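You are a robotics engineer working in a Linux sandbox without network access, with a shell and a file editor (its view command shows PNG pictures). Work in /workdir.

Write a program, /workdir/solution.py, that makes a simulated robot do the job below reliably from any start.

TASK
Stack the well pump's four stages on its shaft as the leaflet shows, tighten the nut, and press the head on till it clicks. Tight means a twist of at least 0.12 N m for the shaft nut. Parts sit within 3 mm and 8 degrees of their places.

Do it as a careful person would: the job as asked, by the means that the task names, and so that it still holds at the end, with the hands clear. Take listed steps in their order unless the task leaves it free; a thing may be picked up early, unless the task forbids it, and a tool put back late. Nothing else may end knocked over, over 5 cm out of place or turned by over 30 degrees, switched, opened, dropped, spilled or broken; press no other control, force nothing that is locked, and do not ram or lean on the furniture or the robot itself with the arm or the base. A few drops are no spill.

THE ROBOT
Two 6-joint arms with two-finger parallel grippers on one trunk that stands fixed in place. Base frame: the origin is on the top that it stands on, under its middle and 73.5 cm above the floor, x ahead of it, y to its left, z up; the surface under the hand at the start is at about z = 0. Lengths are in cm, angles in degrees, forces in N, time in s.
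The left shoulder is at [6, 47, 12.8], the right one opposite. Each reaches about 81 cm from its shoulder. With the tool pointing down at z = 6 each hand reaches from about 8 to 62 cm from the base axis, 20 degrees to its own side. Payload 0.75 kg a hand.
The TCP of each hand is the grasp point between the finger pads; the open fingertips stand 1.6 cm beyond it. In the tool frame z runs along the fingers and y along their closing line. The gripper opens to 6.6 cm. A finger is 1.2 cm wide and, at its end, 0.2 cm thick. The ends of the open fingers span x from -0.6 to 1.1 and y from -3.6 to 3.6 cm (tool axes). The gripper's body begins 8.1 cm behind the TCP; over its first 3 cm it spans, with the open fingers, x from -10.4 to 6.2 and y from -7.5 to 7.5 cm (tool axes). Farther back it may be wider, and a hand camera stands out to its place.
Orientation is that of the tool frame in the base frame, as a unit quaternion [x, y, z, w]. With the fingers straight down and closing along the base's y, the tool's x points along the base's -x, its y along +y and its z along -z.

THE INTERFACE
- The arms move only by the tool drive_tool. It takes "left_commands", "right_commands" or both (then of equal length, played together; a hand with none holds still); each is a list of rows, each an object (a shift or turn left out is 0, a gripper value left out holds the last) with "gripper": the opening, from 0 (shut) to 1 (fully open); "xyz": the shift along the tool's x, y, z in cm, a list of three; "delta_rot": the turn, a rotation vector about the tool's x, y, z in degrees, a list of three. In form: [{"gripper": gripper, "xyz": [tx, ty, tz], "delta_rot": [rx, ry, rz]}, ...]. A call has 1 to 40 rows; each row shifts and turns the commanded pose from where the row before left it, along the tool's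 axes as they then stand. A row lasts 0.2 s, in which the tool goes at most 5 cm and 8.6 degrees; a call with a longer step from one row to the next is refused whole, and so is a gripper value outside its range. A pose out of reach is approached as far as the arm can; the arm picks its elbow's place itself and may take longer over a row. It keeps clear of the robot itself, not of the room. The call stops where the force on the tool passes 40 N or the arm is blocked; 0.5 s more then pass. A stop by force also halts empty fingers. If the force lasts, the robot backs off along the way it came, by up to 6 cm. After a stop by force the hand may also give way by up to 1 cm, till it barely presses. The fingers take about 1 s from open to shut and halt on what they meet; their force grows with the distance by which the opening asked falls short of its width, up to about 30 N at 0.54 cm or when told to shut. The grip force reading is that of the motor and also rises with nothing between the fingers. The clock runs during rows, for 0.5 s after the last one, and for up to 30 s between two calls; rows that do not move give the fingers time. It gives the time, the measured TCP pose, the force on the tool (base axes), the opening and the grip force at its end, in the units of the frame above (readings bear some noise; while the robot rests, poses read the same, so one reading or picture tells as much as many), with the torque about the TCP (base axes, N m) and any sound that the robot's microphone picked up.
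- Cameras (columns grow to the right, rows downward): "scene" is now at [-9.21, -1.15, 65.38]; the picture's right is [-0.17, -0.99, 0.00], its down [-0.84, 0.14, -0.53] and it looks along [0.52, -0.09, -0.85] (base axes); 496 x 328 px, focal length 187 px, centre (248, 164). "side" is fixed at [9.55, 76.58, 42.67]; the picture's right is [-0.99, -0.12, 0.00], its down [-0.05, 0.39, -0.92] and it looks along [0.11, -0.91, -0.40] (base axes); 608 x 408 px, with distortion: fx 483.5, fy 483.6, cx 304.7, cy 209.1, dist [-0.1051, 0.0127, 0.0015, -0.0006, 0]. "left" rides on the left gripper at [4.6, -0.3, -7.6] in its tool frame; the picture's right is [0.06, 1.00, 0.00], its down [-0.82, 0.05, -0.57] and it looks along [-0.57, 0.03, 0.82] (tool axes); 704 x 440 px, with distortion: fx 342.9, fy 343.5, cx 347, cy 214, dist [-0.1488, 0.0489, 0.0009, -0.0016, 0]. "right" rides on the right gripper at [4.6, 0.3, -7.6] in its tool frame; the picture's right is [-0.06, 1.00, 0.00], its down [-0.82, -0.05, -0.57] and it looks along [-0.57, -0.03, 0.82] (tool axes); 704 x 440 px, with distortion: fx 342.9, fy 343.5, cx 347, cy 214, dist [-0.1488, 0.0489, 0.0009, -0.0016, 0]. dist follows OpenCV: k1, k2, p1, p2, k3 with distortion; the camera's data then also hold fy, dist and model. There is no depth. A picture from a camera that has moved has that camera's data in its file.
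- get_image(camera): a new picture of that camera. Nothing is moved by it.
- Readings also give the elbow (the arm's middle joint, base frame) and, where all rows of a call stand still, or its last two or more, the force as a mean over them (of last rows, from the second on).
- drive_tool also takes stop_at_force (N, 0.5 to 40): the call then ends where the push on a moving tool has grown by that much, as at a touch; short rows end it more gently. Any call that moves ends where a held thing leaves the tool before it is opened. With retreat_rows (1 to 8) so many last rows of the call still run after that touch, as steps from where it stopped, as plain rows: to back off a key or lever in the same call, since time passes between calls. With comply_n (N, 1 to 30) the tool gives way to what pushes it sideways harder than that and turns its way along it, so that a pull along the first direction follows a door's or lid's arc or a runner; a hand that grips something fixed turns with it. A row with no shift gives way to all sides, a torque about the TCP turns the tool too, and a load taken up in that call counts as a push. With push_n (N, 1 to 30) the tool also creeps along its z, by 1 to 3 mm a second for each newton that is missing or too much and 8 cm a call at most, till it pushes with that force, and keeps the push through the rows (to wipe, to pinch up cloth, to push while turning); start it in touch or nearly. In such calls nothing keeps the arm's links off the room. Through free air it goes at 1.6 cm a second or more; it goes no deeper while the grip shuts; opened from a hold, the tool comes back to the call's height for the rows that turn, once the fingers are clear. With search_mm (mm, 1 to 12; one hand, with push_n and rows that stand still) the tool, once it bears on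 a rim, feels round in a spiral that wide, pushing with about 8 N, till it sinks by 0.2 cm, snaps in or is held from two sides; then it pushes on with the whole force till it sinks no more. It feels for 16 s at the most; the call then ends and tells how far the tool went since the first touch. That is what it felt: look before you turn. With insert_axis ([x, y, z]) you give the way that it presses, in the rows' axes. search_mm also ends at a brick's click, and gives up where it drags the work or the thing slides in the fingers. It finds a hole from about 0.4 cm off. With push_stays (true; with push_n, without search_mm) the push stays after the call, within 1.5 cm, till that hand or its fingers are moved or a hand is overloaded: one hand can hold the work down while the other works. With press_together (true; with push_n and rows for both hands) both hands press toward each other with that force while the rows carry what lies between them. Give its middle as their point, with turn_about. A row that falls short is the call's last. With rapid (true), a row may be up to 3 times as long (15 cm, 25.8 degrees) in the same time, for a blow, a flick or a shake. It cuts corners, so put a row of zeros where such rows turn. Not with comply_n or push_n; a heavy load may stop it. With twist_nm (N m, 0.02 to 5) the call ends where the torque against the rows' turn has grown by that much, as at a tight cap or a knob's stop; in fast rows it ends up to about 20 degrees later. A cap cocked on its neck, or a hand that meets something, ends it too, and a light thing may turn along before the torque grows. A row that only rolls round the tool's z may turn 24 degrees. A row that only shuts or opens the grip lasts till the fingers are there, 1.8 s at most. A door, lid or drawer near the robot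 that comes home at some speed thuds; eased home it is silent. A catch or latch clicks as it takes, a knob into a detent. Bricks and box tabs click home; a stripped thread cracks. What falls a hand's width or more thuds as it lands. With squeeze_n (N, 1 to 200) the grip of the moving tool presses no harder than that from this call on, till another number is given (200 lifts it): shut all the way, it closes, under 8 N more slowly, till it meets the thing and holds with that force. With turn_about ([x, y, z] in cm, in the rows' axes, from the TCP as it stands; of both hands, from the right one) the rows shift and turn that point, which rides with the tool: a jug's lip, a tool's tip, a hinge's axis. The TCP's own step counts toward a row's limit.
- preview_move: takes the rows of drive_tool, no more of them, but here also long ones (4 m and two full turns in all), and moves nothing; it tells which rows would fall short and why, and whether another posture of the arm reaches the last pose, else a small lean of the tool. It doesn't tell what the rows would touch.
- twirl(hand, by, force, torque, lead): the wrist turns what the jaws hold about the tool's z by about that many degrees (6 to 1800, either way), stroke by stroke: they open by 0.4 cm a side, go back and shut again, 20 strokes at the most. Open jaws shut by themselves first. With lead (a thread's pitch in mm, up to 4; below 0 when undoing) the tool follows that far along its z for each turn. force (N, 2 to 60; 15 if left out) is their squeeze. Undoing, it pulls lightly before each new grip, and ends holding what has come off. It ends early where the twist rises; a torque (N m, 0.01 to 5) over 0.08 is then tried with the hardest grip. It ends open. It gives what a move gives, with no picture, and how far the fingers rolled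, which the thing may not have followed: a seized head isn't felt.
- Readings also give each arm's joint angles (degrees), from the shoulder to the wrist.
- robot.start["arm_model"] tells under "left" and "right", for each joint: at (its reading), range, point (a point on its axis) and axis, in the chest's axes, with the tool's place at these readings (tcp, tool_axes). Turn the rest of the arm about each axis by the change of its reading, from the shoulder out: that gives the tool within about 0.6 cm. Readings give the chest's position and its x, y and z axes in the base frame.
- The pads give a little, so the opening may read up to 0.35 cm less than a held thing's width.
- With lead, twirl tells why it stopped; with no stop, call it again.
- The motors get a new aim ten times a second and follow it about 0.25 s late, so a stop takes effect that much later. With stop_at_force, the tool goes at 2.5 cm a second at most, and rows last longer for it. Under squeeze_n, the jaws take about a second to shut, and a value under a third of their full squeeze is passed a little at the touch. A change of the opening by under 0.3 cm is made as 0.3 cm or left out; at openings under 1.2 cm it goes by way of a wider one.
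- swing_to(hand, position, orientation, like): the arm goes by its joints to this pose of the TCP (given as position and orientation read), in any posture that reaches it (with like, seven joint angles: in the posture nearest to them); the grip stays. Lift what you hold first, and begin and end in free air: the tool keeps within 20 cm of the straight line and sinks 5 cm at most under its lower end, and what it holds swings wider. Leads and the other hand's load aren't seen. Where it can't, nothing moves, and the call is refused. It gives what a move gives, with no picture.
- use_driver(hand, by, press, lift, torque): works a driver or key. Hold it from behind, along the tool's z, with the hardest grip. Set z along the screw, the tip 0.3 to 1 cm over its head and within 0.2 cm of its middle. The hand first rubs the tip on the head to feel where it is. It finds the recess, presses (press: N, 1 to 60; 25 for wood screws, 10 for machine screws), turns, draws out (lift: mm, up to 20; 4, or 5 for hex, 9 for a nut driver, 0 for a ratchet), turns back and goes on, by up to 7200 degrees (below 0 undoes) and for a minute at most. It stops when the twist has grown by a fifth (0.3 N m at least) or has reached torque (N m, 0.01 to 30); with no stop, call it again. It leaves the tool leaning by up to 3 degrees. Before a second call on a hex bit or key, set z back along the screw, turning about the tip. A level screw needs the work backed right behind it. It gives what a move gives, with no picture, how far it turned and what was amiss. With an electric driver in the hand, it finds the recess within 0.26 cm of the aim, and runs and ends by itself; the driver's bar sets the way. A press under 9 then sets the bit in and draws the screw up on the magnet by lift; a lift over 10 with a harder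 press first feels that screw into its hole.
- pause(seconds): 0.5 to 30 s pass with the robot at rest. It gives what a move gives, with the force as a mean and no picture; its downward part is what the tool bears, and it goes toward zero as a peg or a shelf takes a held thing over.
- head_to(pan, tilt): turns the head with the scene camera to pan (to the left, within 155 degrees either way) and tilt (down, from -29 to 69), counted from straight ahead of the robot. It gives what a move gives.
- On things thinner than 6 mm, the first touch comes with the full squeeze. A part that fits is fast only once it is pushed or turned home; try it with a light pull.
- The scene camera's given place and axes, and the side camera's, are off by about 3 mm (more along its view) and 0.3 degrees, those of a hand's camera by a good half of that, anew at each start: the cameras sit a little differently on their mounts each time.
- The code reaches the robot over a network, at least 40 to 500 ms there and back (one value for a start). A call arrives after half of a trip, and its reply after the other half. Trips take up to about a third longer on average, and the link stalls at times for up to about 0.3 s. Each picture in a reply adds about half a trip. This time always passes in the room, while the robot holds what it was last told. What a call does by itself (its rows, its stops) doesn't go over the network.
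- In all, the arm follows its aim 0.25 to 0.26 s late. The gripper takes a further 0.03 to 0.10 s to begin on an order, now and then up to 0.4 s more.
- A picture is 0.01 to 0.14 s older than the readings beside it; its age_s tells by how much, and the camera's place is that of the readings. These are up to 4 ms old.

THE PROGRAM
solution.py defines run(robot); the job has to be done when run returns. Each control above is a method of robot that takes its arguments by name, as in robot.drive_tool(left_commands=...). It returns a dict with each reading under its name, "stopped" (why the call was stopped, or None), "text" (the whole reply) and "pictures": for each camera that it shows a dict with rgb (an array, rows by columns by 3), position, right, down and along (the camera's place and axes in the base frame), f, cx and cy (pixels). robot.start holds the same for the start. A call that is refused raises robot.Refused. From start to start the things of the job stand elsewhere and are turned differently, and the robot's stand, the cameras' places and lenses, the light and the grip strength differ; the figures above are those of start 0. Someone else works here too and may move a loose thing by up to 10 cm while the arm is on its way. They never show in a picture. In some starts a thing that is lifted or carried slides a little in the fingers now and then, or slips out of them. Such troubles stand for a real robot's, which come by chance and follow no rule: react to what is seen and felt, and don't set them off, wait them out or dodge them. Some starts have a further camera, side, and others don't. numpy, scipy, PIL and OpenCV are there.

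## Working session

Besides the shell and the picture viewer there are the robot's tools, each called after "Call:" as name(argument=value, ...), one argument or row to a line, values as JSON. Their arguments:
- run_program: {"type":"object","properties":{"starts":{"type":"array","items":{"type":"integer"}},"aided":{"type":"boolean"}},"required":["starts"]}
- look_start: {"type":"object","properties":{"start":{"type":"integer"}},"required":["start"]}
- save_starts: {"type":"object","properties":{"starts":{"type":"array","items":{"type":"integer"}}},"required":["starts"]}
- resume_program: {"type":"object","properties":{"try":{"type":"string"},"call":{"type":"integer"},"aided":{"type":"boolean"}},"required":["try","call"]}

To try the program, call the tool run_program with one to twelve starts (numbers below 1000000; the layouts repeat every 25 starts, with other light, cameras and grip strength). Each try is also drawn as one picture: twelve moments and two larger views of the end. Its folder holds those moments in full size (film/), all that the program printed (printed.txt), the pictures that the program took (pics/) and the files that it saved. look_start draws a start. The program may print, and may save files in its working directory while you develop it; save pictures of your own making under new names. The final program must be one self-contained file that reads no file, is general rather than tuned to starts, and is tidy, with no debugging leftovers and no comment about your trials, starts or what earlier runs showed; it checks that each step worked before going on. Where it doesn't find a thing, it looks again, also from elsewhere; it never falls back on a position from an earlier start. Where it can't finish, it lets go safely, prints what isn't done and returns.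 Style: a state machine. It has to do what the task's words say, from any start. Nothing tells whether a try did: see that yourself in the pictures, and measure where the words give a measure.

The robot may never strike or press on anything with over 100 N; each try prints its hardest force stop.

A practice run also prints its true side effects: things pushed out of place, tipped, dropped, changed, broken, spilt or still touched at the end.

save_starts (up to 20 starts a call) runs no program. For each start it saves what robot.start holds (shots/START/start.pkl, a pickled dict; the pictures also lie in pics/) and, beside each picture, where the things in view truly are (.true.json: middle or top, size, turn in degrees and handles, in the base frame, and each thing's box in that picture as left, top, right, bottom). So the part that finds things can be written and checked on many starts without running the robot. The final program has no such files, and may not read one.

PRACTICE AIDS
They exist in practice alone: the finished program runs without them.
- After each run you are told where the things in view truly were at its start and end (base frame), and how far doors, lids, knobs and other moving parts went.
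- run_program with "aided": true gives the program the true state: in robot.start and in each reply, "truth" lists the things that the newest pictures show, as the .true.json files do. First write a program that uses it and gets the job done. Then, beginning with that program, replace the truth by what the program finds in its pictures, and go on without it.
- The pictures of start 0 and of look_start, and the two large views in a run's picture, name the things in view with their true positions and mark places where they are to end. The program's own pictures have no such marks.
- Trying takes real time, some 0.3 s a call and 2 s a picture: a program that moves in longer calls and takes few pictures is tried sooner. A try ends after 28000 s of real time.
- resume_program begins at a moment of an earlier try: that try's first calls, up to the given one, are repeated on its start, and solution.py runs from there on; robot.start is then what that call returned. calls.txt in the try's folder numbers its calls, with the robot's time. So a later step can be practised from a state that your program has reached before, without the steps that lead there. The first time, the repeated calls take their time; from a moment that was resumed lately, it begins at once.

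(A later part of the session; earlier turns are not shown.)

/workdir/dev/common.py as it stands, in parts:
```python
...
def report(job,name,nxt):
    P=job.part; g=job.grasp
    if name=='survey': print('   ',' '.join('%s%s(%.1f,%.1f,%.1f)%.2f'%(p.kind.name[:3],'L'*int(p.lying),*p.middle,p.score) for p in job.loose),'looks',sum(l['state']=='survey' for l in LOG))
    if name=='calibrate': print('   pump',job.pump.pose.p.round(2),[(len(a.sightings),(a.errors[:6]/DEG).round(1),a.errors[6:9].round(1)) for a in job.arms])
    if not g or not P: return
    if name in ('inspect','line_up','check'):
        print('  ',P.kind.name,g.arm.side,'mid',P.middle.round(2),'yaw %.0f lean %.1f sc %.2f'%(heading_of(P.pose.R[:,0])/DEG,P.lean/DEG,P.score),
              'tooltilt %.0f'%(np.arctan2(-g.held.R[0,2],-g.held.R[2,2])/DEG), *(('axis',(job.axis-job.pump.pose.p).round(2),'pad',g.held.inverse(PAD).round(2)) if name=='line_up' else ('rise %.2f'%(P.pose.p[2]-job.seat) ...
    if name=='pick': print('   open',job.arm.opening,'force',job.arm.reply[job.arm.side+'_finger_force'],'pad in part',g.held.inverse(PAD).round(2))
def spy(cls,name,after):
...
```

Call:
run_program(
  starts=[500,501,503,504,507,508,509,510,512,516,520,523],
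)

```text
start 500: the program ran to its end; ended at 1178 s after 547 calls; force stops 0; side effects: none; picture: runs/037_start500/film.png
truly, at the start (base frame, cm): stage impeller middle [25.2, 4.0, 2.4], turned -90.0 degrees; steel spacer middle [46.8, -2.2, 1.8], turned -55.0 degrees; stage diffuser middle [15.7, -31.3, 2.0], turned 87.0 degrees; stage impeller middle [25.2, 13.2, 2.4], turned -78.0 degrees; steel spacer middle [45.4, 10.1, 1.8], turned -84.0 degrees; stage diffuser middle [20.9, -15.3, 2.6], turned -47.0 degrees; stage impeller middle [34.4, 4.0, 2.4], turned -66.0 degrees; steel spacer middle [44.7, -7.5, 1.8], turned 57.0 degrees; stage diffuser middle [34.5, -38.9, 2.6], turned -98.0 degrees; stage impeller middle [34.4, 13.2, 2.4], turned -54.0 degrees; steel spacer middle [47.7, 21.4, 1.8], turned 51.0 degrees; stage diffuser middle [46.6, -43.0, 2.6], turned 53.0 degrees; bronze bush middle [15.8, 21.6, 0.8], turned -61.0 degrees; bearing spider middle [47.1, -21.1, 2.5], turned -9.0 degrees; shaft washer middle [32.2, 21.5, 2.1], turned -90.0 degrees; shaft nut middle [24.9, -24.2, 2.0], turned -24.0 degrees
truly, at the end (base frame, cm): stage impeller middle [35.3, -9.9, 13.5], turned -87.0 degrees; steel spacer middle [35.3, -9.8, 7.5], turned -92.0 degrees; stage diffuser middle [35.4, -9.8, 13.7], turned 46.0 degrees; stage impeller middle [35.3, -9.8, 8.7], turned -91.0 degrees; steel spacer middle [35.3, -9.8, 12.3], turned -129.0 degrees; stage diffuser middle [35.3, -9.8, 6.6], turned -35.0 degrees; stage impeller middle [35.3, -9.8, 11.1], turned -88.0 degrees; steel spacer middle [35.3, -9.8, 9.9], turned 60.0 degrees; stage diffuser middle [35.4, -9.8, 11.3], turned -70.0 degrees; stage impeller middle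 [35.3, -9.8, 6.3], turned -88.0 degrees; steel spacer middle [35.3, -9.8, 14.6], turned 51.0 degrees; stage diffuser middle [35.4, -9.8, 9.0], turned 100.0 degrees; bronze bush middle [35.3, -9.8, 16.0], turned -99.0 degrees; bearing spider middle [35.4, -9.8, 16.0], turned 3.0 degrees; shaft washer middle [35.3, -9.9, 16.9], turned -4.0 degrees; shaft nut middle [35.3, -9.8, 17.8], turned 132.0 degrees
END done 16 real 2460 []

start 501: the program ran to its end; ended at 1144 s after 553 calls; force stops 0; side effects: none; picture: runs/037_start501/film.png
truly, at the start (base frame, cm): stage impeller middle [25.2, 4.0, 2.4], turned -90.0 degrees; steel spacer middle [47.9, 8.3, 1.8], turned 35.0 degrees; stage diffuser middle [19.8, -6.2, 2.6], turned -144.0 degrees; stage impeller middle [25.2, 13.2, 2.4], turned -78.0 degrees; steel spacer middle [47.0, -4.8, 1.8], turned -32.0 degrees; stage diffuser middle [21.2, -18.0, 2.6], turned -123.0 degrees; stage impeller middle [34.4, 4.0, 2.4], turned -66.0 degrees; steel spacer middle [52.6, -1.3, 0.6], turned 108.0 degrees; stage diffuser middle [40.9, -43.2, 2.6], turned -86.0 degrees; stage impeller middle [34.4, 13.2, 2.4], turned -54.0 degrees; steel spacer middle [52.8, 17.1, 0.6], turned 108.0 degrees; stage diffuser middle [31.2, -48.1, 2.6], turned -94.0 degrees; bronze bush middle [15.0, 25.1, 0.8], turned 120.0 degrees; bearing spider middle [46.1, -11.8, 2.5], turned -120.0 degrees; shaft washer middle [32.2, 21.5, 2.1], turned -90.0 degrees; shaft nut middle [29.0, -20.9, 2.0], turned -43.0 degrees
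truly, at the end (base frame, cm): stage impeller middle [35.2, -9.9, 13.4], turned -98.0 degrees; steel spacer middle [35.2, -9.9, 9.8], turned 30.0 degrees; stage diffuser middle [35.2, -9.9, 6.6], turned -157.0 degrees; stage impeller middle [35.3, -9.9, 8.7], turned -88.0 degrees; steel spacer middle [35.2, -9.9, 7.5], turned -42.0 degrees; stage diffuser middle [35.3, -9.9, 13.7], turned -142.0 degrees; stage impeller middle [35.2, -9.9, 11.0], turned -93.0 degrees; steel spacer middle [35.3, -9.9, 14.6], turned 142.0 degrees; stage diffuser middle [35.3, -9.9, 9.0], turned -47.0 degrees; stage impeller middle [35.2, -10.0, 6.3], turned -90.0 degrees; steel spacer middle [35.3, -9.9, 12.2], turned 41.0 degrees; stage diffuser middle [35.3, -9.9, 11.3], turned -16.0 degrees; bronze bush middle [35.2, -10.0, 15.9], turned 43.0 degrees; bearing spider middle [35.2, -9.9, 16.0], turned 175.0 degrees; shaft washer middle [35.2, -10.0, 16.8], turned -135.0 degrees; shaft nut middle [35.2, -9.9, 17.7], turned -173.0 degrees
END done 16 real 2602 ['4spa/pick: the fingers missed it']

start 503: the program ran to its end; ended at 2860 s after 1244 calls; force stops 0; side effects: wp bush on the floor; picture: runs/037_start503/film.png
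truly, at the start (base frame, cm): stage impeller middle [25.2, 4.0, 2.4], turned -90.0 degrees; steel spacer middle [47.1, -12.5, 1.8], turned -122.0 degrees; stage diffuser middle [22.8, -7.5, 2.6], turned -177.0 degrees; stage impeller middle [25.2, 13.2, 2.4], turned -78.0 degrees; steel spacer middle [49.2, -17.1, 1.8], turned -107.0 degrees; stage diffuser middle [23.4, -24.1, 2.6], turned 41.0 degrees; stage impeller middle [34.4, 4.0, 2.4], turned -66.0 degrees; steel spacer middle [48.4, 7.6, 1.8], turned 148.0 degrees; stage diffuser middle [45.4, -39.5, 2.6], turned -42.0 degrees; stage impeller middle [34.4, 13.2, 2.4], turned -54.0 degrees; steel spacer middle [53.7, 13.5, 0.8], turned -94.0 degrees; stage diffuser middle [35.3, -49.4, 2.6], turned -66.0 degrees; bronze bush middle [24.2, 24.4, 2.0], turned -25.0 degrees; bearing spider middle [48.4, -24.7, 2.5], turned -53.0 degrees; shaft washer middle [32.2, 21.5, 2.1], turned -90.0 degrees; shaft nut middle [24.0, -33.9, 2.0], turned -48.0 degrees
truly, at the end (base frame, cm): stage impeller middle [35.3, -9.9, 13.4], turned -90.0 degrees; steel spacer middle [35.2, -9.9, 7.5], turned -134.0 degrees; stage diffuser middle [35.2, -9.9, 6.6], turned -176.0 degrees; stage impeller middle [35.3, -9.9, 8.7], turned -90.0 degrees; steel spacer middle [35.3, -9.9, 9.8], turned -90.0 degrees; stage diffuser middle [35.3, -9.9, 11.4], turned 31.0 degrees; stage impeller middle [35.3, -9.9, 11.0], turned -90.0 degrees; steel spacer middle [35.3, -9.9, 12.2], turned 138.0 degrees; stage diffuser middle [35.3, -9.9, 9.0], turned -7.0 degrees; stage impeller middle [35.3, -9.9, 6.3], turned -90.0 degrees; steel spacer middle [35.3, -9.9, 14.6], turned -90.0 degrees; stage diffuser middle [35.3, -9.9, 13.8],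 turned 56.0 degrees; bronze bush middle [-28.6, 8.1, -72.6], turned 180.0 degrees; bearing spider middle [48.4, -24.7, 2.5], turned -53.0 degrees; shaft nut middle [24.0, -33.9, 2.0], turned -48.0 degrees; discharge head middle [33.5, -32.5, 3.3], turned -83.0 degrees
END done 12 real 3819 ['12bus/carry: the left arm was stopped: stopped in row 16 (left hand): the held thin', '12bus/survey: it was not found', '12bus/survey: it was not found', '12bus/survey: it was not found', '12bus/survey: it was not found', '12bus/survey: it was not found', '12bus/survey: it was not found', '12bus/s

start 504: the program ran to its end; ended at 1291 s after 588 calls; force stops 0; side effects: none; picture: runs/037_start504/film.png
truly, at the start (base frame, cm): stage impeller middle [25.2, 14.0, 2.4], turned -90.0 degrees; steel spacer middle [50.1, 21.8, 1.8], turned 165.0 degrees; stage diffuser middle [19.3, 5.5, 2.6], turned -32.0 degrees; stage impeller middle [25.2, 23.2, 2.4], turned -78.0 degrees; steel spacer middle [46.7, -0.1, 1.8], turned 31.0 degrees; stage diffuser middle [29.4, -27.5, 2.6], turned -41.0 degrees; stage impeller middle [34.4, 14.0, 2.4], turned -66.0 degrees; steel spacer middle [43.9, 3.8, 1.8], turned -135.0 degrees; stage diffuser middle [36.5, -17.7, 2.6], turned 112.0 degrees; stage impeller middle [34.4, 23.2, 2.4], turned -54.0 degrees; steel spacer middle [39.3, 38.7, 1.8], turned -20.0 degrees; stage diffuser middle [43.3, -32.4, 2.6], turned 161.0 degrees; bronze bush middle [21.1, 38.9, 2.0], turned 127.0 degrees; bearing spider middle [45.6, -6.5, 2.5], turned -172.0 degrees; shaft washer middle [32.2, 31.5, 2.1], turned -90.0 degrees; shaft nut middle [26.7, -14.0, 2.0], turned 70.0 degrees
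truly, at the end (base frame, cm): stage impeller middle [35.2, 0.0, 6.3], turned -90.0 degrees; steel spacer middle [35.2, 0.1, 9.8], turned 134.0 degrees; stage diffuser middle [35.2, 0.1, 6.6], turned -75.0 degrees; stage impeller middle [35.2, 0.0, 13.4], turned -93.0 degrees; steel spacer middle [35.2, 0.0, 14.6], turned 74.0 degrees; stage diffuser middle [35.2, 0.1, 11.3], turned 0.0 degrees; stage impeller middle [35.2, 0.0, 8.7], turned -91.0 degrees; steel spacer middle [35.2, 0.0, 7.5], turned -135.0 degrees; stage diffuser middle [35.2, 0.0, 13.7], turned 125.0 degrees; stage impeller middle [35.2, 0.0, 11.0], turned -90.0 degrees; steel spacer middle [35.2, 0.1, 12.2], turned -94.0 degrees; stage diffuser middle [35.2, 0.1, 9.0], turned -157.0 degrees; bronze bush middle [35.2, 0.0, 16.0], turned -50.0 degrees; bearing spider middle [35.2, 0.0, 16.0], turned -145.0 degrees; shaft washer middle [35.2, 0.0, 16.8], turned -133.0 degrees; shaft nut middle [35.2, 0.0, 17.7], turned 75.0 degrees
END done 16 real 2705 ['13spi/pick: the right arm was stopped: stopped in row 8 (right hand): the held thi', '13spi/carry: the right arm was stopped: stopped in row 6 (right hand): the held thi']

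start 507: the program ran to its end; ended at 1094 s after 558 calls; force stops 0; side effects: none; picture: runs/037_start507/film.png
truly, at the start (base frame, cm): stage impeller middle [25.2, 4.0, 2.4], turned -90.0 degrees; steel spacer middle [41.6, 11.4, 1.8], turned -58.0 degrees; stage diffuser middle [23.3, -16.4, 2.6], turned 62.0 degrees; stage impeller middle [25.2, 13.2, 2.4], turned -78.0 degrees; steel spacer middle [47.3, -9.1, 1.8], turned -40.0 degrees; stage diffuser middle [29.2, -49.7, 2.6], turned -66.0 degrees; stage impeller middle [34.4, 4.0, 2.4], turned -66.0 degrees; steel spacer middle [51.5, 4.2, 1.8], turned 28.0 degrees; stage diffuser middle [42.4, -46.8, 2.6], turned -10.0 degrees; stage impeller middle [34.4, 13.2, 2.4], turned -54.0 degrees; steel spacer middle [36.2, 30.1, 1.8], turned -83.0 degrees; stage diffuser middle [34.8, -24.1, 2.6], turned -109.0 degrees; bronze bush middle [16.0, 24.5, 0.8], turned 116.0 degrees; bearing spider middle [47.8, -16.8, 2.5], turned 9.0 degrees; shaft washer middle [32.2, 21.5, 2.1], turned -90.0 degrees; shaft nut middle [17.1, -26.7, 0.8], turned 73.0 degrees
truly, at the end (base frame, cm): stage impeller middle [35.2, -10.0, 11.0], turned -88.0 degrees; steel spacer middle [35.2, -10.0, 9.8], turned -64.0 degrees; stage diffuser middle [35.2, -10.0, 6.6], turned 74.0 degrees; stage impeller middle [35.2, -10.0, 8.7], turned -92.0 degrees; steel spacer middle [35.2, -10.0, 7.5], turned -69.0 degrees; stage diffuser middle [35.2, -10.0, 11.3], turned -21.0 degrees; stage impeller middle [35.2, -10.0, 13.4], turned -89.0 degrees; steel spacer middle [35.2, -10.0, 12.2], turned 13.0 degrees; stage diffuser middle [35.2, -10.1, 13.7], turned 19.0 degrees; stage impeller middle [35.2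, -10.0, 6.3], turned -91.0 degrees; steel spacer middle [35.2, -10.0, 14.6], turned 160.0 degrees; stage diffuser middle [35.2, -10.0, 9.0], turned -107.0 degrees; bronze bush middle [35.2, -10.0, 16.0], turned -141.0 degrees; bearing spider middle [35.2, -10.1, 16.0], turned 14.0 degrees; shaft washer middle [35.2, -10.0, 16.8], turned -130.0 degrees; shaft nut middle [35.2, -10.0, 17.7], turned -5.0 degrees
END done 16 real 2559 []

start 508: the program ran to its end; ended at 1069 s after 536 calls; force stops 0; side effects: none; picture: runs/037_start508/film.png
truly, at the start (base frame, cm): stage impeller middle [25.2, 14.0, 2.4], turned -90.0 degrees; steel spacer middle [48.5, 10.0, 1.8], turned -95.0 degrees; stage diffuser middle [25.0, 3.8, 2.6], turned 171.0 degrees; stage impeller middle [25.2, 23.2, 2.4], turned -78.0 degrees; steel spacer middle [44.0, -8.5, 1.8], turned 122.0 degrees; stage diffuser middle [19.4, -25.0, 2.6], turned 162.0 degrees; stage impeller middle [34.4, 14.0, 2.4], turned -66.0 degrees; steel spacer middle [46.0, 1.4, 1.8], turned -85.0 degrees; stage diffuser middle [36.7, -19.0, 2.6], turned -133.0 degrees; stage impeller middle [34.4, 23.2, 2.4], turned -54.0 degrees; steel spacer middle [40.9, 38.3, 1.8], turned 38.0 degrees; stage diffuser middle [37.0, -28.8, 2.6], turned -101.0 degrees; bronze bush middle [15.4, 28.0, 0.8], turned 81.0 degrees; bearing spider middle [47.8, -18.9, 2.5], turned -140.0 degrees; shaft washer middle [32.2, 31.5, 2.1], turned -90.0 degrees; shaft nut middle [29.1, -19.8, 2.0], turned 112.0 degrees
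truly, at the end (base frame, cm): stage impeller middle [35.4, -0.2, 6.3], turned -92.0 degrees; steel spacer middle [35.4, -0.2, 9.9], turned -109.0 degrees; stage diffuser middle [35.5, -0.2, 6.6], turned -178.0 degrees; stage impeller middle [35.4, -0.2, 13.5], turned -92.0 degrees; steel spacer middle [35.4, -0.2, 7.5], turned 119.0 degrees; stage diffuser middle [35.5, -0.2, 13.7], turned 140.0 degrees; stage impeller middle [35.4, -0.2, 8.7], turned -90.0 degrees; steel spacer middle [35.5, -0.2, 14.6], turned -41.0 degrees; stage diffuser middle [35.4, -0.2, 9.0], turned -126.0 degrees; stage impeller middle [35.5, -0.2, 11.1], turned -92.0 degrees; steel spacer middle [35.5, -0.2, 12.3], turned -24.0 degrees; stage diffuser middle [35.5, -0.1, 11.3], turned -52.0 degrees; bronze bush middle [35.5, -0.2, 16.0], turned 109.0 degrees; bearing spider middle [35.5, -0.2, 16.0], turned -114.0 degrees; shaft washer middle [35.4, -0.2, 16.9], turned -119.0 degrees; shaft nut middle [35.4, -0.2, 17.8], turned 29.0 degrees
END done 16 real 2464 []

start 509: the program ran to its end; ended at 1137 s after 546 calls; force stops 0; side effects: none; picture: runs/037_start509/film.png
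truly, at the start (base frame, cm): stage impeller middle [25.2, 4.0, 2.4], turned -90.0 degrees; steel spacer middle [46.9, 3.5, 1.8], turned -63.0 degrees; stage diffuser middle [24.7, -6.3, 2.6], turned -19.0 degrees; stage impeller middle [25.2, 13.2, 2.4], turned -78.0 degrees; steel spacer middle [53.6, -5.6, 0.8], turned -93.0 degrees; stage diffuser middle [19.9, -18.6, 2.6], turned 44.0 degrees; stage impeller middle [34.4, 4.0, 2.4], turned -66.0 degrees; steel spacer middle [48.8, -0.6, 1.8], turned 151.0 degrees; stage diffuser middle [35.1, -26.7, 2.6], turned 138.0 degrees; stage impeller middle [34.4, 13.2, 2.4], turned -54.0 degrees; steel spacer middle [50.2, 22.7, 1.8], turned 171.0 degrees; stage diffuser middle [34.4, -50.0, 2.6], turned 131.0 degrees; bronze bush middle [27.1, 29.4, 2.0], turned -6.0 degrees; bearing spider middle [47.0, -17.4, 2.5], turned -28.0 degrees; shaft washer middle [32.2, 21.5, 2.1], turned -90.0 degrees; shaft nut middle [27.9, -45.0, 2.0], turned 17.0 degrees
truly, at the end (base frame, cm): stage impeller middle [35.3, -9.9, 13.4], turned -99.0 degrees; steel spacer middle [35.3, -9.8, 9.8], turned -87.0 degrees; stage diffuser middle [35.3, -9.8, 9.0], turned -21.0 degrees; stage impeller middle [35.3, -9.8, 8.7], turned -91.0 degrees; steel spacer middle [35.3, -9.9, 14.6], turned -162.0 degrees; stage diffuser middle [35.3, -9.8, 6.6], turned 56.0 degrees; stage impeller middle [35.3, -9.9, 11.0], turned -96.0 degrees; steel spacer middle [35.3, -9.8, 7.5], turned 149.0 degrees; stage diffuser middle [35.3, -9.8, 11.3], turned 159.0 degrees; stage impeller middle [35.3, -9.8, 6.3], turned -91.0 degrees; steel spacer middle [35.3, -9.9, 12.2], turned 171.0 degrees; stage diffuser middle [35.3, -9.9, 13.7], turned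 -108.0 degrees; bronze bush middle [35.3, -9.8, 15.9], turned -83.0 degrees; bearing spider middle [35.3, -9.9, 16.0], turned -14.0 degrees; shaft washer middle [35.3, -9.9, 16.8], turned -31.0 degrees; shaft nut middle [35.3, -9.9, 17.7], turned -1.0 degrees
END done 16 real 2711 []

start 510: the program ran to its end; ended at 1279 s after 529 calls; force stops 0; side effects: none; picture: runs/037_start510/film.png
truly, at the start (base frame, cm): stage impeller middle [25.2, 14.0, 2.4], turned -90.0 degrees; steel spacer middle [45.1, 2.6, 1.8], turned -35.0 degrees; stage diffuser middle [16.1, -6.7, 2.0], turned 164.0 degrees; stage impeller middle [25.2, 23.2, 2.4], turned -78.0 degrees; steel spacer middle [45.9, 7.8, 1.8], turned 11.0 degrees; stage diffuser middle [16.9, 4.4, 2.1], turned 109.0 degrees; stage impeller middle [34.4, 14.0, 2.4], turned -66.0 degrees; steel spacer middle [50.9, 21.4, 1.8], turned 127.0 degrees; stage diffuser middle [34.4, -14.0, 2.6], turned -90.0 degrees; stage impeller middle [34.4, 23.2, 2.4], turned -54.0 degrees; steel spacer middle [47.0, 27.0, 1.8], turned -94.0 degrees; stage diffuser middle [39.0, -29.4, 2.6], turned 169.0 degrees; bronze bush middle [24.7, 34.7, 2.0], turned 83.0 degrees; bearing spider middle [42.7, -12.6, 2.5], turned 6.0 degrees; shaft washer middle [32.2, 31.5, 2.1], turned -90.0 degrees; shaft nut middle [21.9, -18.5, 2.0], turned 171.0 degrees
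truly, at the end (base frame, cm): stage impeller middle [35.2, 0.0, 6.3], turned -90.0 degrees; steel spacer middle [35.3, 0.0, 14.6], turned 16.0 degrees; stage diffuser middle [35.3, 0.0, 13.7], turned 130.0 degrees; stage impeller middle [35.2, 0.0, 13.5], turned -90.0 degrees; steel spacer middle [35.3, 0.0, 9.9], turned -8.0 degrees; stage diffuser middle [35.3, 0.0, 6.6], turned 49.0 degrees; stage impeller middle [35.3, 0.0, 8.7], turned -89.0 degrees; steel spacer middle [35.2, 0.0, 12.3], turned 95.0 degrees; stage diffuser middle [35.3, 0.0, 11.3], turned -76.0 degrees; stage impeller middle [35.2, 0.0, 11.1], turned -88.0 degrees; steel spacer middle [35.3, 0.0, 7.5], turned -153.0 degrees; stage diffuser middle [35.2, 0.0, 9.0], turned -160.0 degrees; bronze bush middle [35.3, 0.0, 16.0], turned 77.0 degrees; bearing spider middle [35.3, 0.0, 16.0], turned 16.0 degrees; shaft washer middle [35.3, 0.0, 16.9], turned -125.0 degrees; shaft nut middle [35.2, 0.0, 17.8], turned -92.0 degrees
END done 16 real 2687 []

start 512: the program ran to its end; ended at 1090 s after 558 calls; force stops 0; side effects: none; picture: runs/037_start512/film.png
truly, at the start (base frame, cm): stage impeller middle [25.2, 14.0, 2.4], turned -90.0 degrees; steel spacer middle [42.0, 12.6, 1.8], turned 33.0 degrees; stage diffuser middle [24.3, -37.6, 2.6], turned 171.0 degrees; stage impeller middle [25.2, 23.2, 2.4], turned -78.0 degrees; steel spacer middle [47.6, 12.7, 1.8], turned -178.0 degrees; stage diffuser middle [23.8, -2.1, 2.6], turned -165.0 degrees; stage impeller middle [34.4, 14.0, 2.4], turned -66.0 degrees; steel spacer middle [48.6, 9.3, 1.8], turned -112.0 degrees; stage diffuser middle [42.8, -35.5, 2.6], turned 171.0 degrees; stage impeller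 middle [34.4, 23.2, 2.4], turned -54.0 degrees; steel spacer middle [48.0, 26.1, 1.8], turned 37.0 degrees; stage diffuser middle [34.2, -14.9, 2.6], turned -51.0 degrees; bronze bush middle [22.9, 34.5, 2.0], turned -169.0 degrees; bearing spider middle [47.2, -6.2, 2.5], turned -83.0 degrees; shaft washer middle [32.2, 31.5, 2.1], turned -90.0 degrees; shaft nut middle [24.0, -25.4, 2.0], turned 140.0 degrees
truly, at the end (base frame, cm): stage impeller middle [35.2, 0.0, 6.3], turned -91.0 degrees; steel spacer middle [35.3, 0.0, 7.5], turned -13.0 degrees; stage diffuser middle [35.3, 0.0, 13.7], turned -116.0 degrees; stage impeller middle [35.2, 0.0, 13.5], turned -91.0 degrees; steel spacer middle [35.3, 0.0, 12.3], turned 171.0 degrees; stage diffuser middle [35.3, 0.0, 6.6], turned 179.0 degrees; stage impeller middle [35.3, 0.0, 8.7], turned -30.0 degrees; steel spacer middle [35.2, 0.0, 14.6], turned -132.0 degrees; stage diffuser middle [35.2, 0.0, 11.3], turned -155.0 degrees; stage impeller middle [35.3, 0.0, 11.1], turned -90.0 degrees; steel spacer middle [35.3, 0.0, 9.9], turned 5.0 degrees; stage diffuser middle [35.3, 0.0, 9.0], turned -57.0 degrees; bronze bush middle [35.3, 0.0, 16.0], turned -178.0 degrees; bearing spider middle [35.2, 0.0, 16.0], turned -68.0 degrees; shaft washer middle [35.3, 0.0, 16.9], turned -127.0 degrees; shaft nut middle [35.2, 0.0, 17.8], turned 28.0 degrees
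END done 16 real 2485 []

start 516: the program ran to its end; ended at 1257 s after 588 calls; force stops 0; side effects: none; picture: runs/037_start516/film.png
truly, at the start (base frame, cm): stage impeller middle [25.2, 9.0, 2.4], turned -90.0 degrees; steel spacer middle [46.9, -1.0, 1.8], turned 179.0 degrees; stage diffuser middle [15.3, -21.3, 1.4], turned 129.0 degrees; stage impeller middle [25.2, 18.2, 2.4], turned -78.0 degrees; steel spacer middle [45.7, -4.5, 1.8], turned -157.0 degrees; stage diffuser middle [21.0, -9.5, 2.6], turned 10.0 degrees; stage impeller middle [34.4, 9.0, 2.4], turned -66.0 degrees; steel spacer middle [46.0, 5.2, 1.8], turned 66.0 degrees; stage diffuser middle [34.4, -19.0, 2.6], turned -90.0 degrees; stage impeller middle [34.4, 18.2, 2.4], turned -54.0 degrees; steel spacer middle [56.0, 18.9, 0.6], turned -58.0 degrees; stage diffuser middle [36.1, -34.7, 2.6], turned 57.0 degrees; bronze bush middle [27.1, 35.4, 2.0], turned -17.0 degrees; bearing spider middle [44.2, -21.3, 2.5], turned 96.0 degrees; shaft washer middle [32.2, 26.5, 2.1], turned -90.0 degrees; shaft nut middle [24.6, -18.3, 2.0], turned -62.0 degrees
truly, at the end (base frame, cm): stage impeller middle [35.2, -4.8, 6.3], turned -91.0 degrees; steel spacer middle [35.2, -4.8, 9.8], turned -166.0 degrees; stage diffuser middle [35.2, -4.9, 9.0], turned 141.0 degrees; stage impeller middle [35.2, -4.8, 13.4], turned -99.0 degrees; steel spacer middle [35.2, -4.8, 7.5], turned -141.0 degrees; stage diffuser middle [35.2, -4.8, 6.6], turned 9.0 degrees; stage impeller middle [35.2, -4.8, 8.7], turned -91.0 degrees; steel spacer middle [35.2, -4.8, 14.6], turned 49.0 degrees; stage diffuser middle [35.2, -4.9, 11.3], turned -74.0 degrees; stage impeller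 middle [35.2, -4.8, 11.0], turned -95.0 degrees; steel spacer middle [35.2, -4.9, 12.2], turned -95.0 degrees; stage diffuser middle [35.2, -4.9, 13.7], turned 94.0 degrees; bronze bush middle [35.2, -4.8, 15.9], turned -96.0 degrees; bearing spider middle [35.2, -4.8, 16.0], turned 120.0 degrees; shaft washer middle [35.2, -4.9, 16.8], turned -163.0 degrees; shaft nut middle [35.2, -4.8, 17.7], turned -103.0 degrees
END done 16 real 3038 ['11dif/carry: the right arm was stopped: stopped in row 6 (right hand): the held thi']

start 520: the program ran to its end; ended at 1173 s after 573 calls; force stops 0; side effects: none; picture: runs/037_start520/film.png
truly, at the start (base frame, cm): stage impeller middle [25.2, 4.0, 2.4], turned -90.0 degrees; steel spacer middle [51.1, -14.7, 1.8], turned -179.0 degrees; stage diffuser middle [22.1, -28.9, 2.6], turned -90.0 degrees; stage impeller middle [25.2, 13.2, 2.4], turned -78.0 degrees; steel spacer middle [43.0, 11.2, 1.8], turned -113.0 degrees; stage diffuser middle [20.7, -15.4, 2.6], turned -135.0 degrees; stage impeller middle [34.4, 4.0, 2.4], turned -66.0 degrees; steel spacer middle [50.0, 1.9, 1.8], turned -92.0 degrees; stage diffuser middle [49.0, -40.9, 2.6], turned 178.0 degrees; stage impeller middle [34.4, 13.2, 2.4], turned -54.0 degrees; steel spacer middle [34.4, 28.5, 1.8], turned 11.0 degrees; stage diffuser middle [42.8, -32.3, 2.6], turned -169.0 degrees; bronze bush middle [27.7, 27.3, 2.0], turned -97.0 degrees; bearing spider middle [49.2, -23.1, 2.5], turned -173.0 degrees; shaft washer middle [32.2, 21.5, 2.1], turned -90.0 degrees; shaft nut middle [28.7, -33.9, 2.0], turned -167.0 degrees
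truly, at the end (base frame, cm): stage impeller middle [35.3, -10.0, 13.4], turned -96.0 degrees; steel spacer middle [35.3, -9.9, 9.8], turned -150.0 degrees; stage diffuser middle [35.3, -10.0, 11.3], turned -90.0 degrees; stage impeller middle [35.3, -9.9, 8.7], turned -90.0 degrees; steel spacer middle [35.3, -10.0, 14.6], turned -120.0 degrees; stage diffuser middle [35.3, -10.0, 13.7], turned -153.0 degrees; stage impeller middle [35.3, -9.9, 11.0], turned -92.0 degrees; steel spacer middle [35.3, -10.0, 12.2], turned -94.0 degrees; stage diffuser middle [35.3, -9.9, 6.6], turned 162.0 degrees; stage impeller middle [35.3, -10.0, 6.3], turned -92.0 degrees; steel spacer middle [35.3, -10.0, 7.5], turned -63.0 degrees; stage diffuser middle [35.3, -9.9, 9.0], turned -144.0 degrees; bronze bush middle [35.3, -10.0, 15.9], turned -153.0 degrees; bearing spider middle [35.3, -10.0, 16.0], turned -159.0 degrees; shaft washer middle [35.3, -10.0, 16.8], turned -142.0 degrees; shaft nut middle [35.3, -10.0, 17.7], turned 124.0 degrees
END done 16 real 2931 []

start 523: the program ran to its end; ended at 1196 s after 586 calls; force stops 0; side effects: none; picture: runs/037_start523/film.png
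truly, at the start (base frame, cm): stage impeller middle [25.2, 4.0, 2.4], turned -90.0 degrees; steel spacer middle [51.6, -22.7, 1.8], turned 43.0 degrees; stage diffuser middle [16.5, -6.2, 2.1], turned 131.0 degrees; stage impeller middle [25.2, 13.2, 2.4], turned -78.0 degrees; steel spacer middle [53.5, -15.3, 0.8], turned 90.0 degrees; stage diffuser middle [16.2, -21.1, 2.0], turned 158.0 degrees; stage impeller middle [34.4, 4.0, 2.4], turned -66.0 degrees; steel spacer middle [47.0, -16.5, 1.8], turned -110.0 degrees; stage diffuser middle [36.4, -31.6, 2.6], turned 25.0 degrees; stage impeller middle [34.4, 13.2, 2.4], turned -54.0 degrees; steel spacer middle [44.2, 20.6, 1.8], turned -118.0 degrees; stage diffuser middle [40.4, -45.6, 2.6], turned 179.0 degrees; bronze bush middle [16.7, 26.7, 0.8], turned 175.0 degrees; bearing spider middle [48.2, -8.5, 2.5], turned 166.0 degrees; shaft washer middle [32.2, 21.5, 2.1], turned -90.0 degrees; shaft nut middle [16.1, -33.9, 0.8], turned -68.0 degrees
truly, at the end (base frame, cm): stage impeller middle [35.3, -9.8, 11.0], turned -90.0 degrees; steel spacer middle [35.4, -9.8, 9.8], turned 61.0 degrees; stage diffuser middle [35.3, -9.9, 13.7], turned 0.0 degrees; stage impeller middle [35.3, -9.8, 8.7], turned -89.0 degrees; steel spacer middle [35.3, -9.9, 14.6], turned 116.0 degrees; stage diffuser middle [35.3, -9.9, 11.3], turned 123.0 degrees; stage impeller middle [35.3, -9.9, 13.4], turned -93.0 degrees; steel spacer middle [35.3, -9.8, 7.5], turned -120.0 degrees; stage diffuser middle [35.3, -9.8, 6.6], turned -12.0 degrees; stage impeller middle [35.3, -9.8, 6.3], turned -90.0 degrees; steel spacer middle [35.3, -9.9, 12.2], turned -175.0 degrees; stage diffuser middle [35.3, -9.9, 9.0], turned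 -147.0 degrees; bronze bush middle [35.3, -9.8, 16.0], turned 98.0 degrees; bearing spider middle [35.3, -9.9, 16.0], turned -180.0 degrees; shaft washer middle [35.3, -9.9, 16.8], turned -161.0 degrees; shaft nut middle [35.3, -9.8, 17.7], turned 25.0 degrees
END done 16 real 2912 ['2dif/inspect: it is not where it was', '13spi/carry: the right arm was stopped: stopped in row 6 (right hand): the held thi']
```

```bash
cd /workdir; for s in 037_start503:12 037_start504:13 037_start523:13 034_start402:13 034_start414:13 037_start516:11; do d=${s%:*}; n=${s#*:}; echo "=== $d"; awk -v n=$n '/^\[/{on=($NF==n)} on' runs/$d/log.txt | grep -v "follow\|^    g \|before rest" | cut -c1-170 | grep -v "imp(\|looks" | head -24; done; echo; grep -h -A1 "pick 13" runs/03[047]_*/log.txt | grep open | tr '\n' ';' | sed 's/   open//g; s/pad in part//g; s/force//g'
```

```text
=== 037_start503
[392] t=0 real=1421 choose 12
[393] t=876 real=1425 inspect 12
    examine bus(24.5,24.8,2.0)0.81 -> bus(24.5,24.6,1.9)0.75 
   bush left mid [24.52 24.57  1.85] yaw 1 lean 0.4 sc 0.75 tooltilt 36
[395] t=0 real=1432 pick 12
   open 1.66 force 30.0 pad in part [-0.   -0.21  0.56]
[400] t=893 real=1440 carry 12
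   !call 401 drive_tool stopped in row 16 (left hand): the held thing left the tool; the commanded pose is now the measured one | t: 897.9 left_position: [34.65, 8.36, 26
   !call 402 swing_to None | t: 898.9 left_position: [34.64, 8.37, 26.97] left_orientation: [0.583, 0.768, -0.157, 0.211] left_ft_force: [2.3, -1.9, 2.0] left_ | ['heard:
Step 13, bush: the left arm was stopped: stopped in row 16 (left hand): the held thing left the tool; the commanded pose is now the measured one
[402] t=899 real=1445 recover 12
   !call 403 drive_tool None | t: 900.4 left_position: [34.64, 8.38, 26.95] left_orientation: [0.583, 0.768, -0.157, 0.211] left_ft_force: [2.1, -2.3, 2.1] left_ | ['hear
[406] t=905 real=1449 survey 12
Step 13, bush: it was not found
[493] t=0 real=1685 survey 12
    examine spa(33.9,5.1,2.4)0.36 -> 
    examine bus(25.9,14.5,2.6)0.34 -> 
Step 13, bush: it was not found
[587] t=0 real=1951 survey 12
    examine spaL(75.0,-33.6,0.8)0.38 -> 
Step 13, bush: it was not found
[675] t=0 real=2207 survey 12
    examine spa(33.8,3.8,2.4)0.34 -> 
    examine hea(33.8,-32.1,3.2)0.49 -> hea(33.7,-32.1,3.2)0.66 
=== 037_start504
[396] t=0 real=1411 choose 13
[397] t=872 real=1414 inspect 13
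    examine spi(46.0,-6.8,2.5)0.76 -> spi(46.1,-6.7,2.5)0.71 
   spider right mid [46.06 -6.71  2.45] yaw 4 lean 0.6 sc 0.71 tooltilt 22
[399] t=0 real=1420 pick 13
   !call 403 drive_tool stopped in row 8 (right hand): the held thing left the tool; the commanded pose is now the measured one | t: 886.2 left_position: [29.08, 51.64, 2
Step 14, spider: the right arm was stopped: stopped in row 8 (right hand): the held thing left the tool; the commanded pose is now the measured one
   open 0.0 force 21.7 pad in part [0.11 0.19 0.86]
[404] t=887 real=1428 recover 13
[408] t=894 real=1434 survey 13
[410] t=0 real=1441 choose 13
[410] t=0 real=1442 inspect 13
    examine spi(46.0,-6.8,2.5)0.73 -> spi(45.9,-6.7,2.4)0.72 
   spider right mid [45.95 -6.66  2.44] yaw -3 lean 1.0 sc 0.72 tooltilt 22
[412] t=0 real=1449 pick 13
   open 5.9 force 27.8 pad in part [0.01 0.04 0.99]
[417] t=914 real=1460 carry 13
   !call 418 drive_tool stopped in row 6 (right hand): the held thing left the tool; the commanded pose is now the measured one | t: 917.0 left_position: [29.09, 51.64, 2
Step 14, spider: the right arm was stopped: stopped in row 6 (right hand): the held thing left the tool; the commanded pose is now the measured one
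[419] t=918 real=1464 recover 13
[423] t=925 real=1468 survey 13
[425] t=0 real=1475 choose 13
[425] t=0 real=1476 inspect 13
    examine spi(47.7,-7.2,2.5)0.65 -> spi(47.7,-7.1,2.4)0.67 
=== 037_start523
[417] t=0 real=1496 choose 13
[418] t=846 real=1502 inspect 13
    examine spi(47.8,-8.4,2.6)0.68 -> spi(47.7,-8.4,2.5)0.66 
   spider right mid [47.72 -8.38  2.51] yaw 3 lean 0.5 sc 0.66 tooltilt 16
[420] t=0 real=1508 pick 13
   open 5.9 force 33.2 pad in part [0.08 0.05 0.91]
[425] t=860 real=1519 carry 13
   !call 426 drive_tool stopped in row 6 (right hand): the held thing left the tool; the commanded pose is now the measured one | t: 862.3 left_position: [30.04, 51.57, 2
Step 14, spider: the right arm was stopped: stopped in row 6 (right hand): the held thing left the tool; the commanded pose is now the measured one
[427] t=863 real=1523 recover 13
[431] t=869 real=1527 survey 13
[433] t=0 real=1532 choose 13
[433] t=0 real=1532 inspect 13
    examine spi(47.9,-7.6,2.5)0.67 -> spi(47.9,-7.6,2.5)0.66 
   spider right mid [47.86 -7.57  2.52] yaw 8 lean 0.7 sc 0.66 tooltilt 16
[435] t=0 real=1537 pick 13
   open 5.9 force 33.2 pad in part [0.26 0.15 0.98]
[439] t=885 real=1546 carry 13
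[440] t=889 real=1551 line_up 13
   spider right mid [34.72 -9.75 21.85] yaw 15 lean 0.4 sc 0.62 tooltilt 16 axis [0. 0. 0.] pad [0.19 0.11 0.99]
[441] t=0 real=1553 lower 13
    WIGGLE [ 0.02  0.16 15.27] 5.88
[452] t=908 real=1671 release 13
[455] t=912 real=1690 check 13
=== 034_start402
[423] t=0 real=1595 choose 13
[424] t=846 real=1599 inspect 13
    examine spi(48.4,-17.3,2.3)0.75 -> spi(48.4,-17.2,2.3)0.61 
   spider right mid [ 48.37 -17.15   2.31] yaw -4 lean 0.6 sc 0.61 tooltilt 16
[426] t=0 real=1605 pick 13
   open 5.91 force 31.7 pad in part [0.19 0.11 1.05]
[430] t=860 real=1613 carry 13
   !call 431 drive_tool stopped in row 6 (right hand): the held thing left the tool; the commanded pose is now the measured one | t: 861.7 left_position: [29.25, 50.72, 2
Step 14, spider: the right arm was stopped: stopped in row 6 (right hand): the held thing left the tool; the commanded pose is now the measured one
[432] t=863 real=1617 recover 13
[436] t=869 real=1621 survey 13
[438] t=0 real=1626 choose 13
[438] t=0 real=1627 inspect 13
    examine spi(47.0,-15.7,2.5)0.63 -> spi(46.9,-15.7,2.3)0.66 
   spider right mid [ 46.86 -15.68   2.32] yaw -3 lean 0.7 sc 0.66 tooltilt 16
[440] t=0 real=1631 pick 13
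   open 5.94 force 31.6 pad in part [0.05 0.09 0.89]
[445] t=887 real=1639 carry 13
[446] t=891 real=1643 line_up 13
   spider right mid [35.17 -9.51 22.02] yaw -15 lean 0.9 sc 0.64 tooltilt 15 axis [0. 0. 0.] pad [0.01 0.01 0.95]
[447] t=0 real=1645 lower 13
[455] t=904 real=1674 release 13
[458] t=908 real=1693 check 13
   spider right mid [35.24 -9.57 15.96] yaw 4 lean 1.3 sc 0.61 tooltilt 15 rise -0.09
=== 034_start414
[407] t=0 real=1285 choose 13
[408] t=825 real=1291 inspect 13
    examine spi(49.5,-30.5,2.5)0.71 -> spi(49.6,-30.3,2.4)0.64 
   spider right mid [ 49.6  -30.28   2.41] yaw 2 lean 0.4 sc 0.64 tooltilt 16
[410] t=0 real=1296 pick 13
   open 5.89 force 27.2 pad in part [0.11 0.03 0.95]
[415] t=839 real=1307 carry 13
   !call 416 drive_tool stopped in row 5 (right hand): the held thing left the tool; the commanded pose is now the measured one | t: 841.1 left_position: [29.78, 50.85, 2
Step 14, spider: the right arm was stopped: stopped in row 5 (right hand): the held thing left the tool; the commanded pose is now the measured one
[417] t=842 real=1311 recover 13
[421] t=848 real=1317 survey 13
[423] t=0 real=1322 choose 13
[423] t=0 real=1323 inspect 13
    examine spi(48.8,-28.8,2.5)0.63 -> spi(48.9,-28.7,2.4)0.63 
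   spider right mid [ 48.85 -28.72   2.44] yaw 2 lean 0.7 sc 0.63 tooltilt 16
[425] t=0 real=1329 pick 13
   open 5.93 force 26.9 pad in part [0.02 0.01 1.03]
[431] t=868 real=1343 carry 13
[432] t=872 real=1349 line_up 13
   spider right mid [ 35.19 -14.6   21.74] yaw 16 lean 1.2 sc 0.65 tooltilt 15 axis [0. 0. 0.] pad [-0.   0.   1.1]
[433] t=0 real=1351 lower 13
[443] t=888 real=1392 release 13
[446] t=892 real=1418 check 13
   spider right mid [ 35.41 -14.82  15.99] yaw 1 lean 0.9 sc 0.63 tooltilt 15 rise -0.06
=== 037_start516
[369] t=0 real=1377 choose 11
[370] t=777 real=1382 inspect 11
    examine dif(36.4,-35.1,2.6)0.74 -> dif(36.5,-34.9,2.6)0.72 
   diffuser right mid [ 36.46 -34.93   2.63] yaw -0 lean 1.1 sc 0.72 tooltilt 16
[372] t=0 real=1385 pick 11
   open 5.86 force 32.6 pad in part [0.08 0.03 1.  ]
[378] t=792 real=1396 carry 11
   !call 379 drive_tool stopped in row 6 (right hand): the held thing left the tool; the commanded pose is now the measured one | t: 794.5 left_position: [28.75, 51.42, 2
Step 12, diffuser: the right arm was stopped: stopped in row 6 (right hand): the held thing left the tool; the commanded pose is now the measured one
[380] t=796 real=1401 recover 11
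[384] t=802 real=1408 survey 11
[386] t=0 real=1413 choose 11
[386] t=0 real=1413 inspect 11
    examine dif(37.0,-35.0,2.6)0.55 -> dif(37.0,-34.9,2.6)0.70 
   diffuser right mid [ 37.02 -34.94   2.62] yaw -4 lean 1.0 sc 0.70 tooltilt 16
[388] t=0 real=1418 pick 11
   open 5.87 force 32.4 pad in part [0.23 0.13 1.08]
[392] t=820 real=1427 carry 11
[393] t=825 real=1433 line_up 11
   diffuser right mid [35.37 -5.25 22.27] yaw 29 lean 0.8 sc 0.55 tooltilt 17 axis [0. 0. 0.] pad [0.18 0.11 1.09]
[394] t=0 real=1435 lower 11
    WIGGLE [ 0.12  0.17 12.75] 5.87
    WIGGLE [ 0.14  0.22 12.7 ] 5.87
    WIGGLE [ 0.03  0.21 12.68] 5.87

 5.88  33.1  [-0.01 -0.01  0.8 ]; 5.89  32.7  [0.09 0.05 0.97]; 5.9  31.3  [0.29 0.17 0.96]; 5.92  32.9  [0.16 0.1  0.93]; 5.88  32.9  [0.03 0.01 0.86]; 5.92  32.9  [0.03 0.03 0.99]; 5.93  29.7  [0.08 0.02 0.89]; 5.88  31.0  [0.13 0.08 1.01]; 5.88  32.8  [0.23 0.14 1.  ]; 5.93  32.7  [0.02 0.01 0.84]; 5.9  32.0  [0.   0.07 0.96]; 5.9  26.0  [0.32 0.18 1.09]; 5.91  31.7  [0.19 0.11 1.05]; 5.94  31.6  [0.05 0.09 0.89]; 5.88  32.7  [0.07 0.02 0.87]; 5.9  27.5  [0.13 0.13 1.04]; 5.9  33.0  [ 0.12 -0.01  1.03]; 5.9  32.7  [0.18 0.19 1.04]; 5.89  27.2  [0.11 0.03 0.95]; 5.93  26.9  [0.02 0.01 1.03]; 5.91  32.9  [0.08 0.08 0.87]; 5.88  32.9  [0.07 0.07 0.97]; 5.91  30.7  [0.11 0.1  1.1 ]; 5.92  32.8  [0.08 0.05 0.93]; 5.9  33.4  [0.21 0.12 0.94]; 5.92  33.0  [-0.02  0.09  0.83]; 5.9  27.8  [0.01 0.04 0.99]; 5.9  27.6  [0.21 0.12 1.04]; 5.92  27.1  [0.14 0.14 0.97]; 5.88  33.0  [0.24 0.14 0.93]; 5.89  33.0  [0.17 0.1  0.9 ]; 5.92  30.8  [0.18 0.19 0.94]; 5.93  32.3  [0.24 0.23 1.04]; 5.9  33.0  [0.17 0.1  0.94]; 5.92  32.6  [0.13 0.08 0.99]; 5.9  33.2  [0.08 0.05 0.91]; 5.9  33.2  [0.26 0.15 0.98];
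```

```bash
cd /workdir; for s in 037_start501:4 037_start523:2; do d=${s%:*}; n=${s#*:}; echo "=== $d"; awk -v n=$n '/^\[/{on=($NF==n)} on' runs/$d/log.txt | grep -v "follow\|^    g \|before rest" | cut -c1-200 | head -26; done; tail -5 runs/037_start503/log.txt | cut -c1-200; for d in runs/037_*; do echo "$d $(grep -c WIGGLE $d/log.txt) $(grep 'push' $d/log.txt | tail -1 | cut -c1-110) | $(grep 'head .* rise' $d/log.txt | tail -1 | sed 's/.*yaw/yaw/')"; done
```

```text
=== 037_start501
[198] t=0 real=776 choose 4
[198] t=0 real=779 inspect 4
    examine spa(52.3,-0.3,1.8)0.43 -> spa(52.2,-1.4,1.8)0.45 
   spacer right mid [52.19 -1.37  1.84] yaw 0 lean 0.3 sc 0.45 tooltilt 22
[200] t=0 real=787 pick 4
Step 5, spacer: the fingers missed it
   open 0.0 force 25.9 pad in part [0.09 0.09 0.5 ]
[203] t=439 real=792 recover 4
[207] t=444 real=797 survey 4
    examine spa(53.0,-0.9,0.6)0.59 -> spa(53.0,-0.9,0.6)0.61 
    dif(31.2,-47.6,2.3)0.62 dif(21.5,-17.5,2.6)0.53 spa(53.2,17.4,0.6)0.82 spa(53.0,-0.9,0.6)0.61 imp(25.6,4.4,2.3)0.90 imp(34.8,4.4,2.4)0.89 spi(46.5,-11.4,2.5)0.72 hea(43.0,-32.1,3.1)0.70 dif(41.1,-
[212] t=0 real=822 choose 4
[212] t=0 real=828 inspect 4
    examine spa(48.3,8.7,1.8)0.65 -> spa(48.4,8.5,1.8)0.69 
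   spacer left mid [48.37  8.51  1.77] yaw 0 lean 0.3 sc 0.69 tooltilt 36
[214] t=0 real=840 pick 4
   open 1.49 force 33.2 pad in part [ 0.16 -0.27  0.47]
[219] t=485 real=849 carry 4
[220] t=489 real=854 line_up 4
   spacer left mid [35.7  -9.7  21.57] yaw -1 lean 2.5 sc 0.60 tooltilt 34 axis [-0.06 -0.01  0.  ] pad [ 0.1  -0.18  0.41]
[221] t=0 real=856 lower 4
[235] t=510 real=896 release 4
[238] t=515 real=902 check 4
   spacer left mid [35.53 -9.59  9.9 ] yaw 0 lean 0.9 sc 0.55 tooltilt 34 rise -0.00
[239] t=0 real=904 next_part 4
=== 037_start523
[156] t=0 real=683 choose 2
[156] t=0 real=689 inspect 2
    examine dif(16.1,-6.3,2.0)0.53 -> 
Step 3, diffuser: it is not where it was
   diffuser right mid [16.32 -7.26  2.02] yaw 1 lean 19.4 sc 0.08 tooltilt 36
[158] t=0 real=700 survey 2
    hea(50.7,-39.0,3.3)0.64 dif(40.1,-45.5,2.6)0.64 bus(16.2,26.7,0.7)0.74 spa(51.1,-22.6,1.8)0.68 spaL(53.1,-15.2,0.8)0.64 nutL(15.7,-33.9,0.6)0.57 imp(24.7,4.0,2.4)0.90 imp(24.7,13.3,2.4)0.89 imp(33
[158] t=0 real=700 choose 2
[158] t=0 real=704 inspect 2
    examine dif(36.1,-31.7,2.5)0.78 -> dif(36.0,-31.4,2.5)0.69 
   diffuser right mid [ 36.05 -31.43   2.51] yaw 4 lean 0.6 sc 0.69 tooltilt 36
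[160] t=0 real=714 pick 2
   open 5.88 force 32.7 pad in part [0.14 0.24 1.16]
[165] t=382 real=724 carry 2
[166] t=388 real=732 line_up 2
   diffuser right mid [ 34.77 -10.11  22.49] yaw -31 lean 1.0 sc 0.63 tooltilt 37 axis [0.06 0.07 0.  ] pad [0.16 0.27 1.11]
[167] t=0 real=734 lower 2
[180] t=407 real=766 release 2
[183] t=412 real=772 check 2
   diffuser right mid [34.73 -9.88  6.56] yaw -0 lean 0.8 sc 0.63 tooltilt 37 rise -0.04
[184] t=0 real=774 next_part 2
Step 13, bush: it was not found
     looks 428
[1243] t=0 real=3809 give_up 12
Not done: bush, spider, washer, nut, head.
END done 12 real 3819 ['12bus/carry: the left arm was stopped: stopped in row 16 (left hand): the held thin', '12bus/survey: it was not found', '12bus/survey: it was not found', '12bus/survey: it was 
runs/037_start500 3     push [  1.9   2.4 -19. ] [ 0.01  0.   16.65] lean 0.4 snap | yaw -0 lean 0.6 sc 0.72 tooltilt 16 rise -0.05
runs/037_start501 2     push [  1.9   2.4 -19. ] [-0.08 -0.12 16.68] lean 0.3 snap | yaw -1 lean 0.5 sc 0.68 tooltilt 16 rise -0.04
runs/037_start503 1  | 
runs/037_start504 4     push [  3.1   4.8 -23. ] [-0.02 -0.1  16.73] lean 0.3 snap | yaw 2 lean 0.1 sc 0.71 tooltilt 22 rise -0.03
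runs/037_start507 1     push [  2.5   3.2 -27. ] [-0.13 -0.27 16.64] lean 1.1 snap | yaw -0 lean 1.5 sc 0.74 tooltilt 16 rise 0.02
runs/037_start508 1     push [  2.5   4.  -19. ] [-0.08 -0.05 16.68] lean 0.2 snap | yaw -2 lean 0.5 sc 0.71 tooltilt 22 rise -0.03
runs/037_start509 3     push [  1.9   2.4 -19. ] [ 0.03 -0.01 16.7 ] lean 0.3 snap | yaw -1 lean 0.3 sc 0.73 tooltilt 16 rise -0.05
runs/037_start510 4     push [  3.3   5.4 -19. ] [-0.08 -0.1  16.75] lean 0.2 snap | yaw 0 lean 0.5 sc 0.69 tooltilt 28 rise 0.02
runs/037_start512 5     push [  3.    4.7 -23. ] [-0.08  0.04 16.69] lean 0.1 snap | yaw 1 lean 0.3 sc 0.71 tooltilt 22 rise -0.04
runs/037_start516 7     push [  2.8   3.9 -19. ] [-0.06  0.02 16.72] lean 0.4 snap | yaw 1 lean 0.4 sc 0.70 tooltilt 22 rise -0.05
runs/037_start520 7     push [  1.9   2.3 -19. ] [-0.02 -0.08 16.67] lean 0.7 snap | yaw 0 lean 0.1 sc 0.62 tooltilt 16 rise -0.08
runs/037_start523 8     push [  2.1   2.7 -23. ] [-0.17 -0.14 16.77] lean 0.9 snap | yaw -1 lean 1.7 sc 0.71 tooltilt 16 rise 0.06
```

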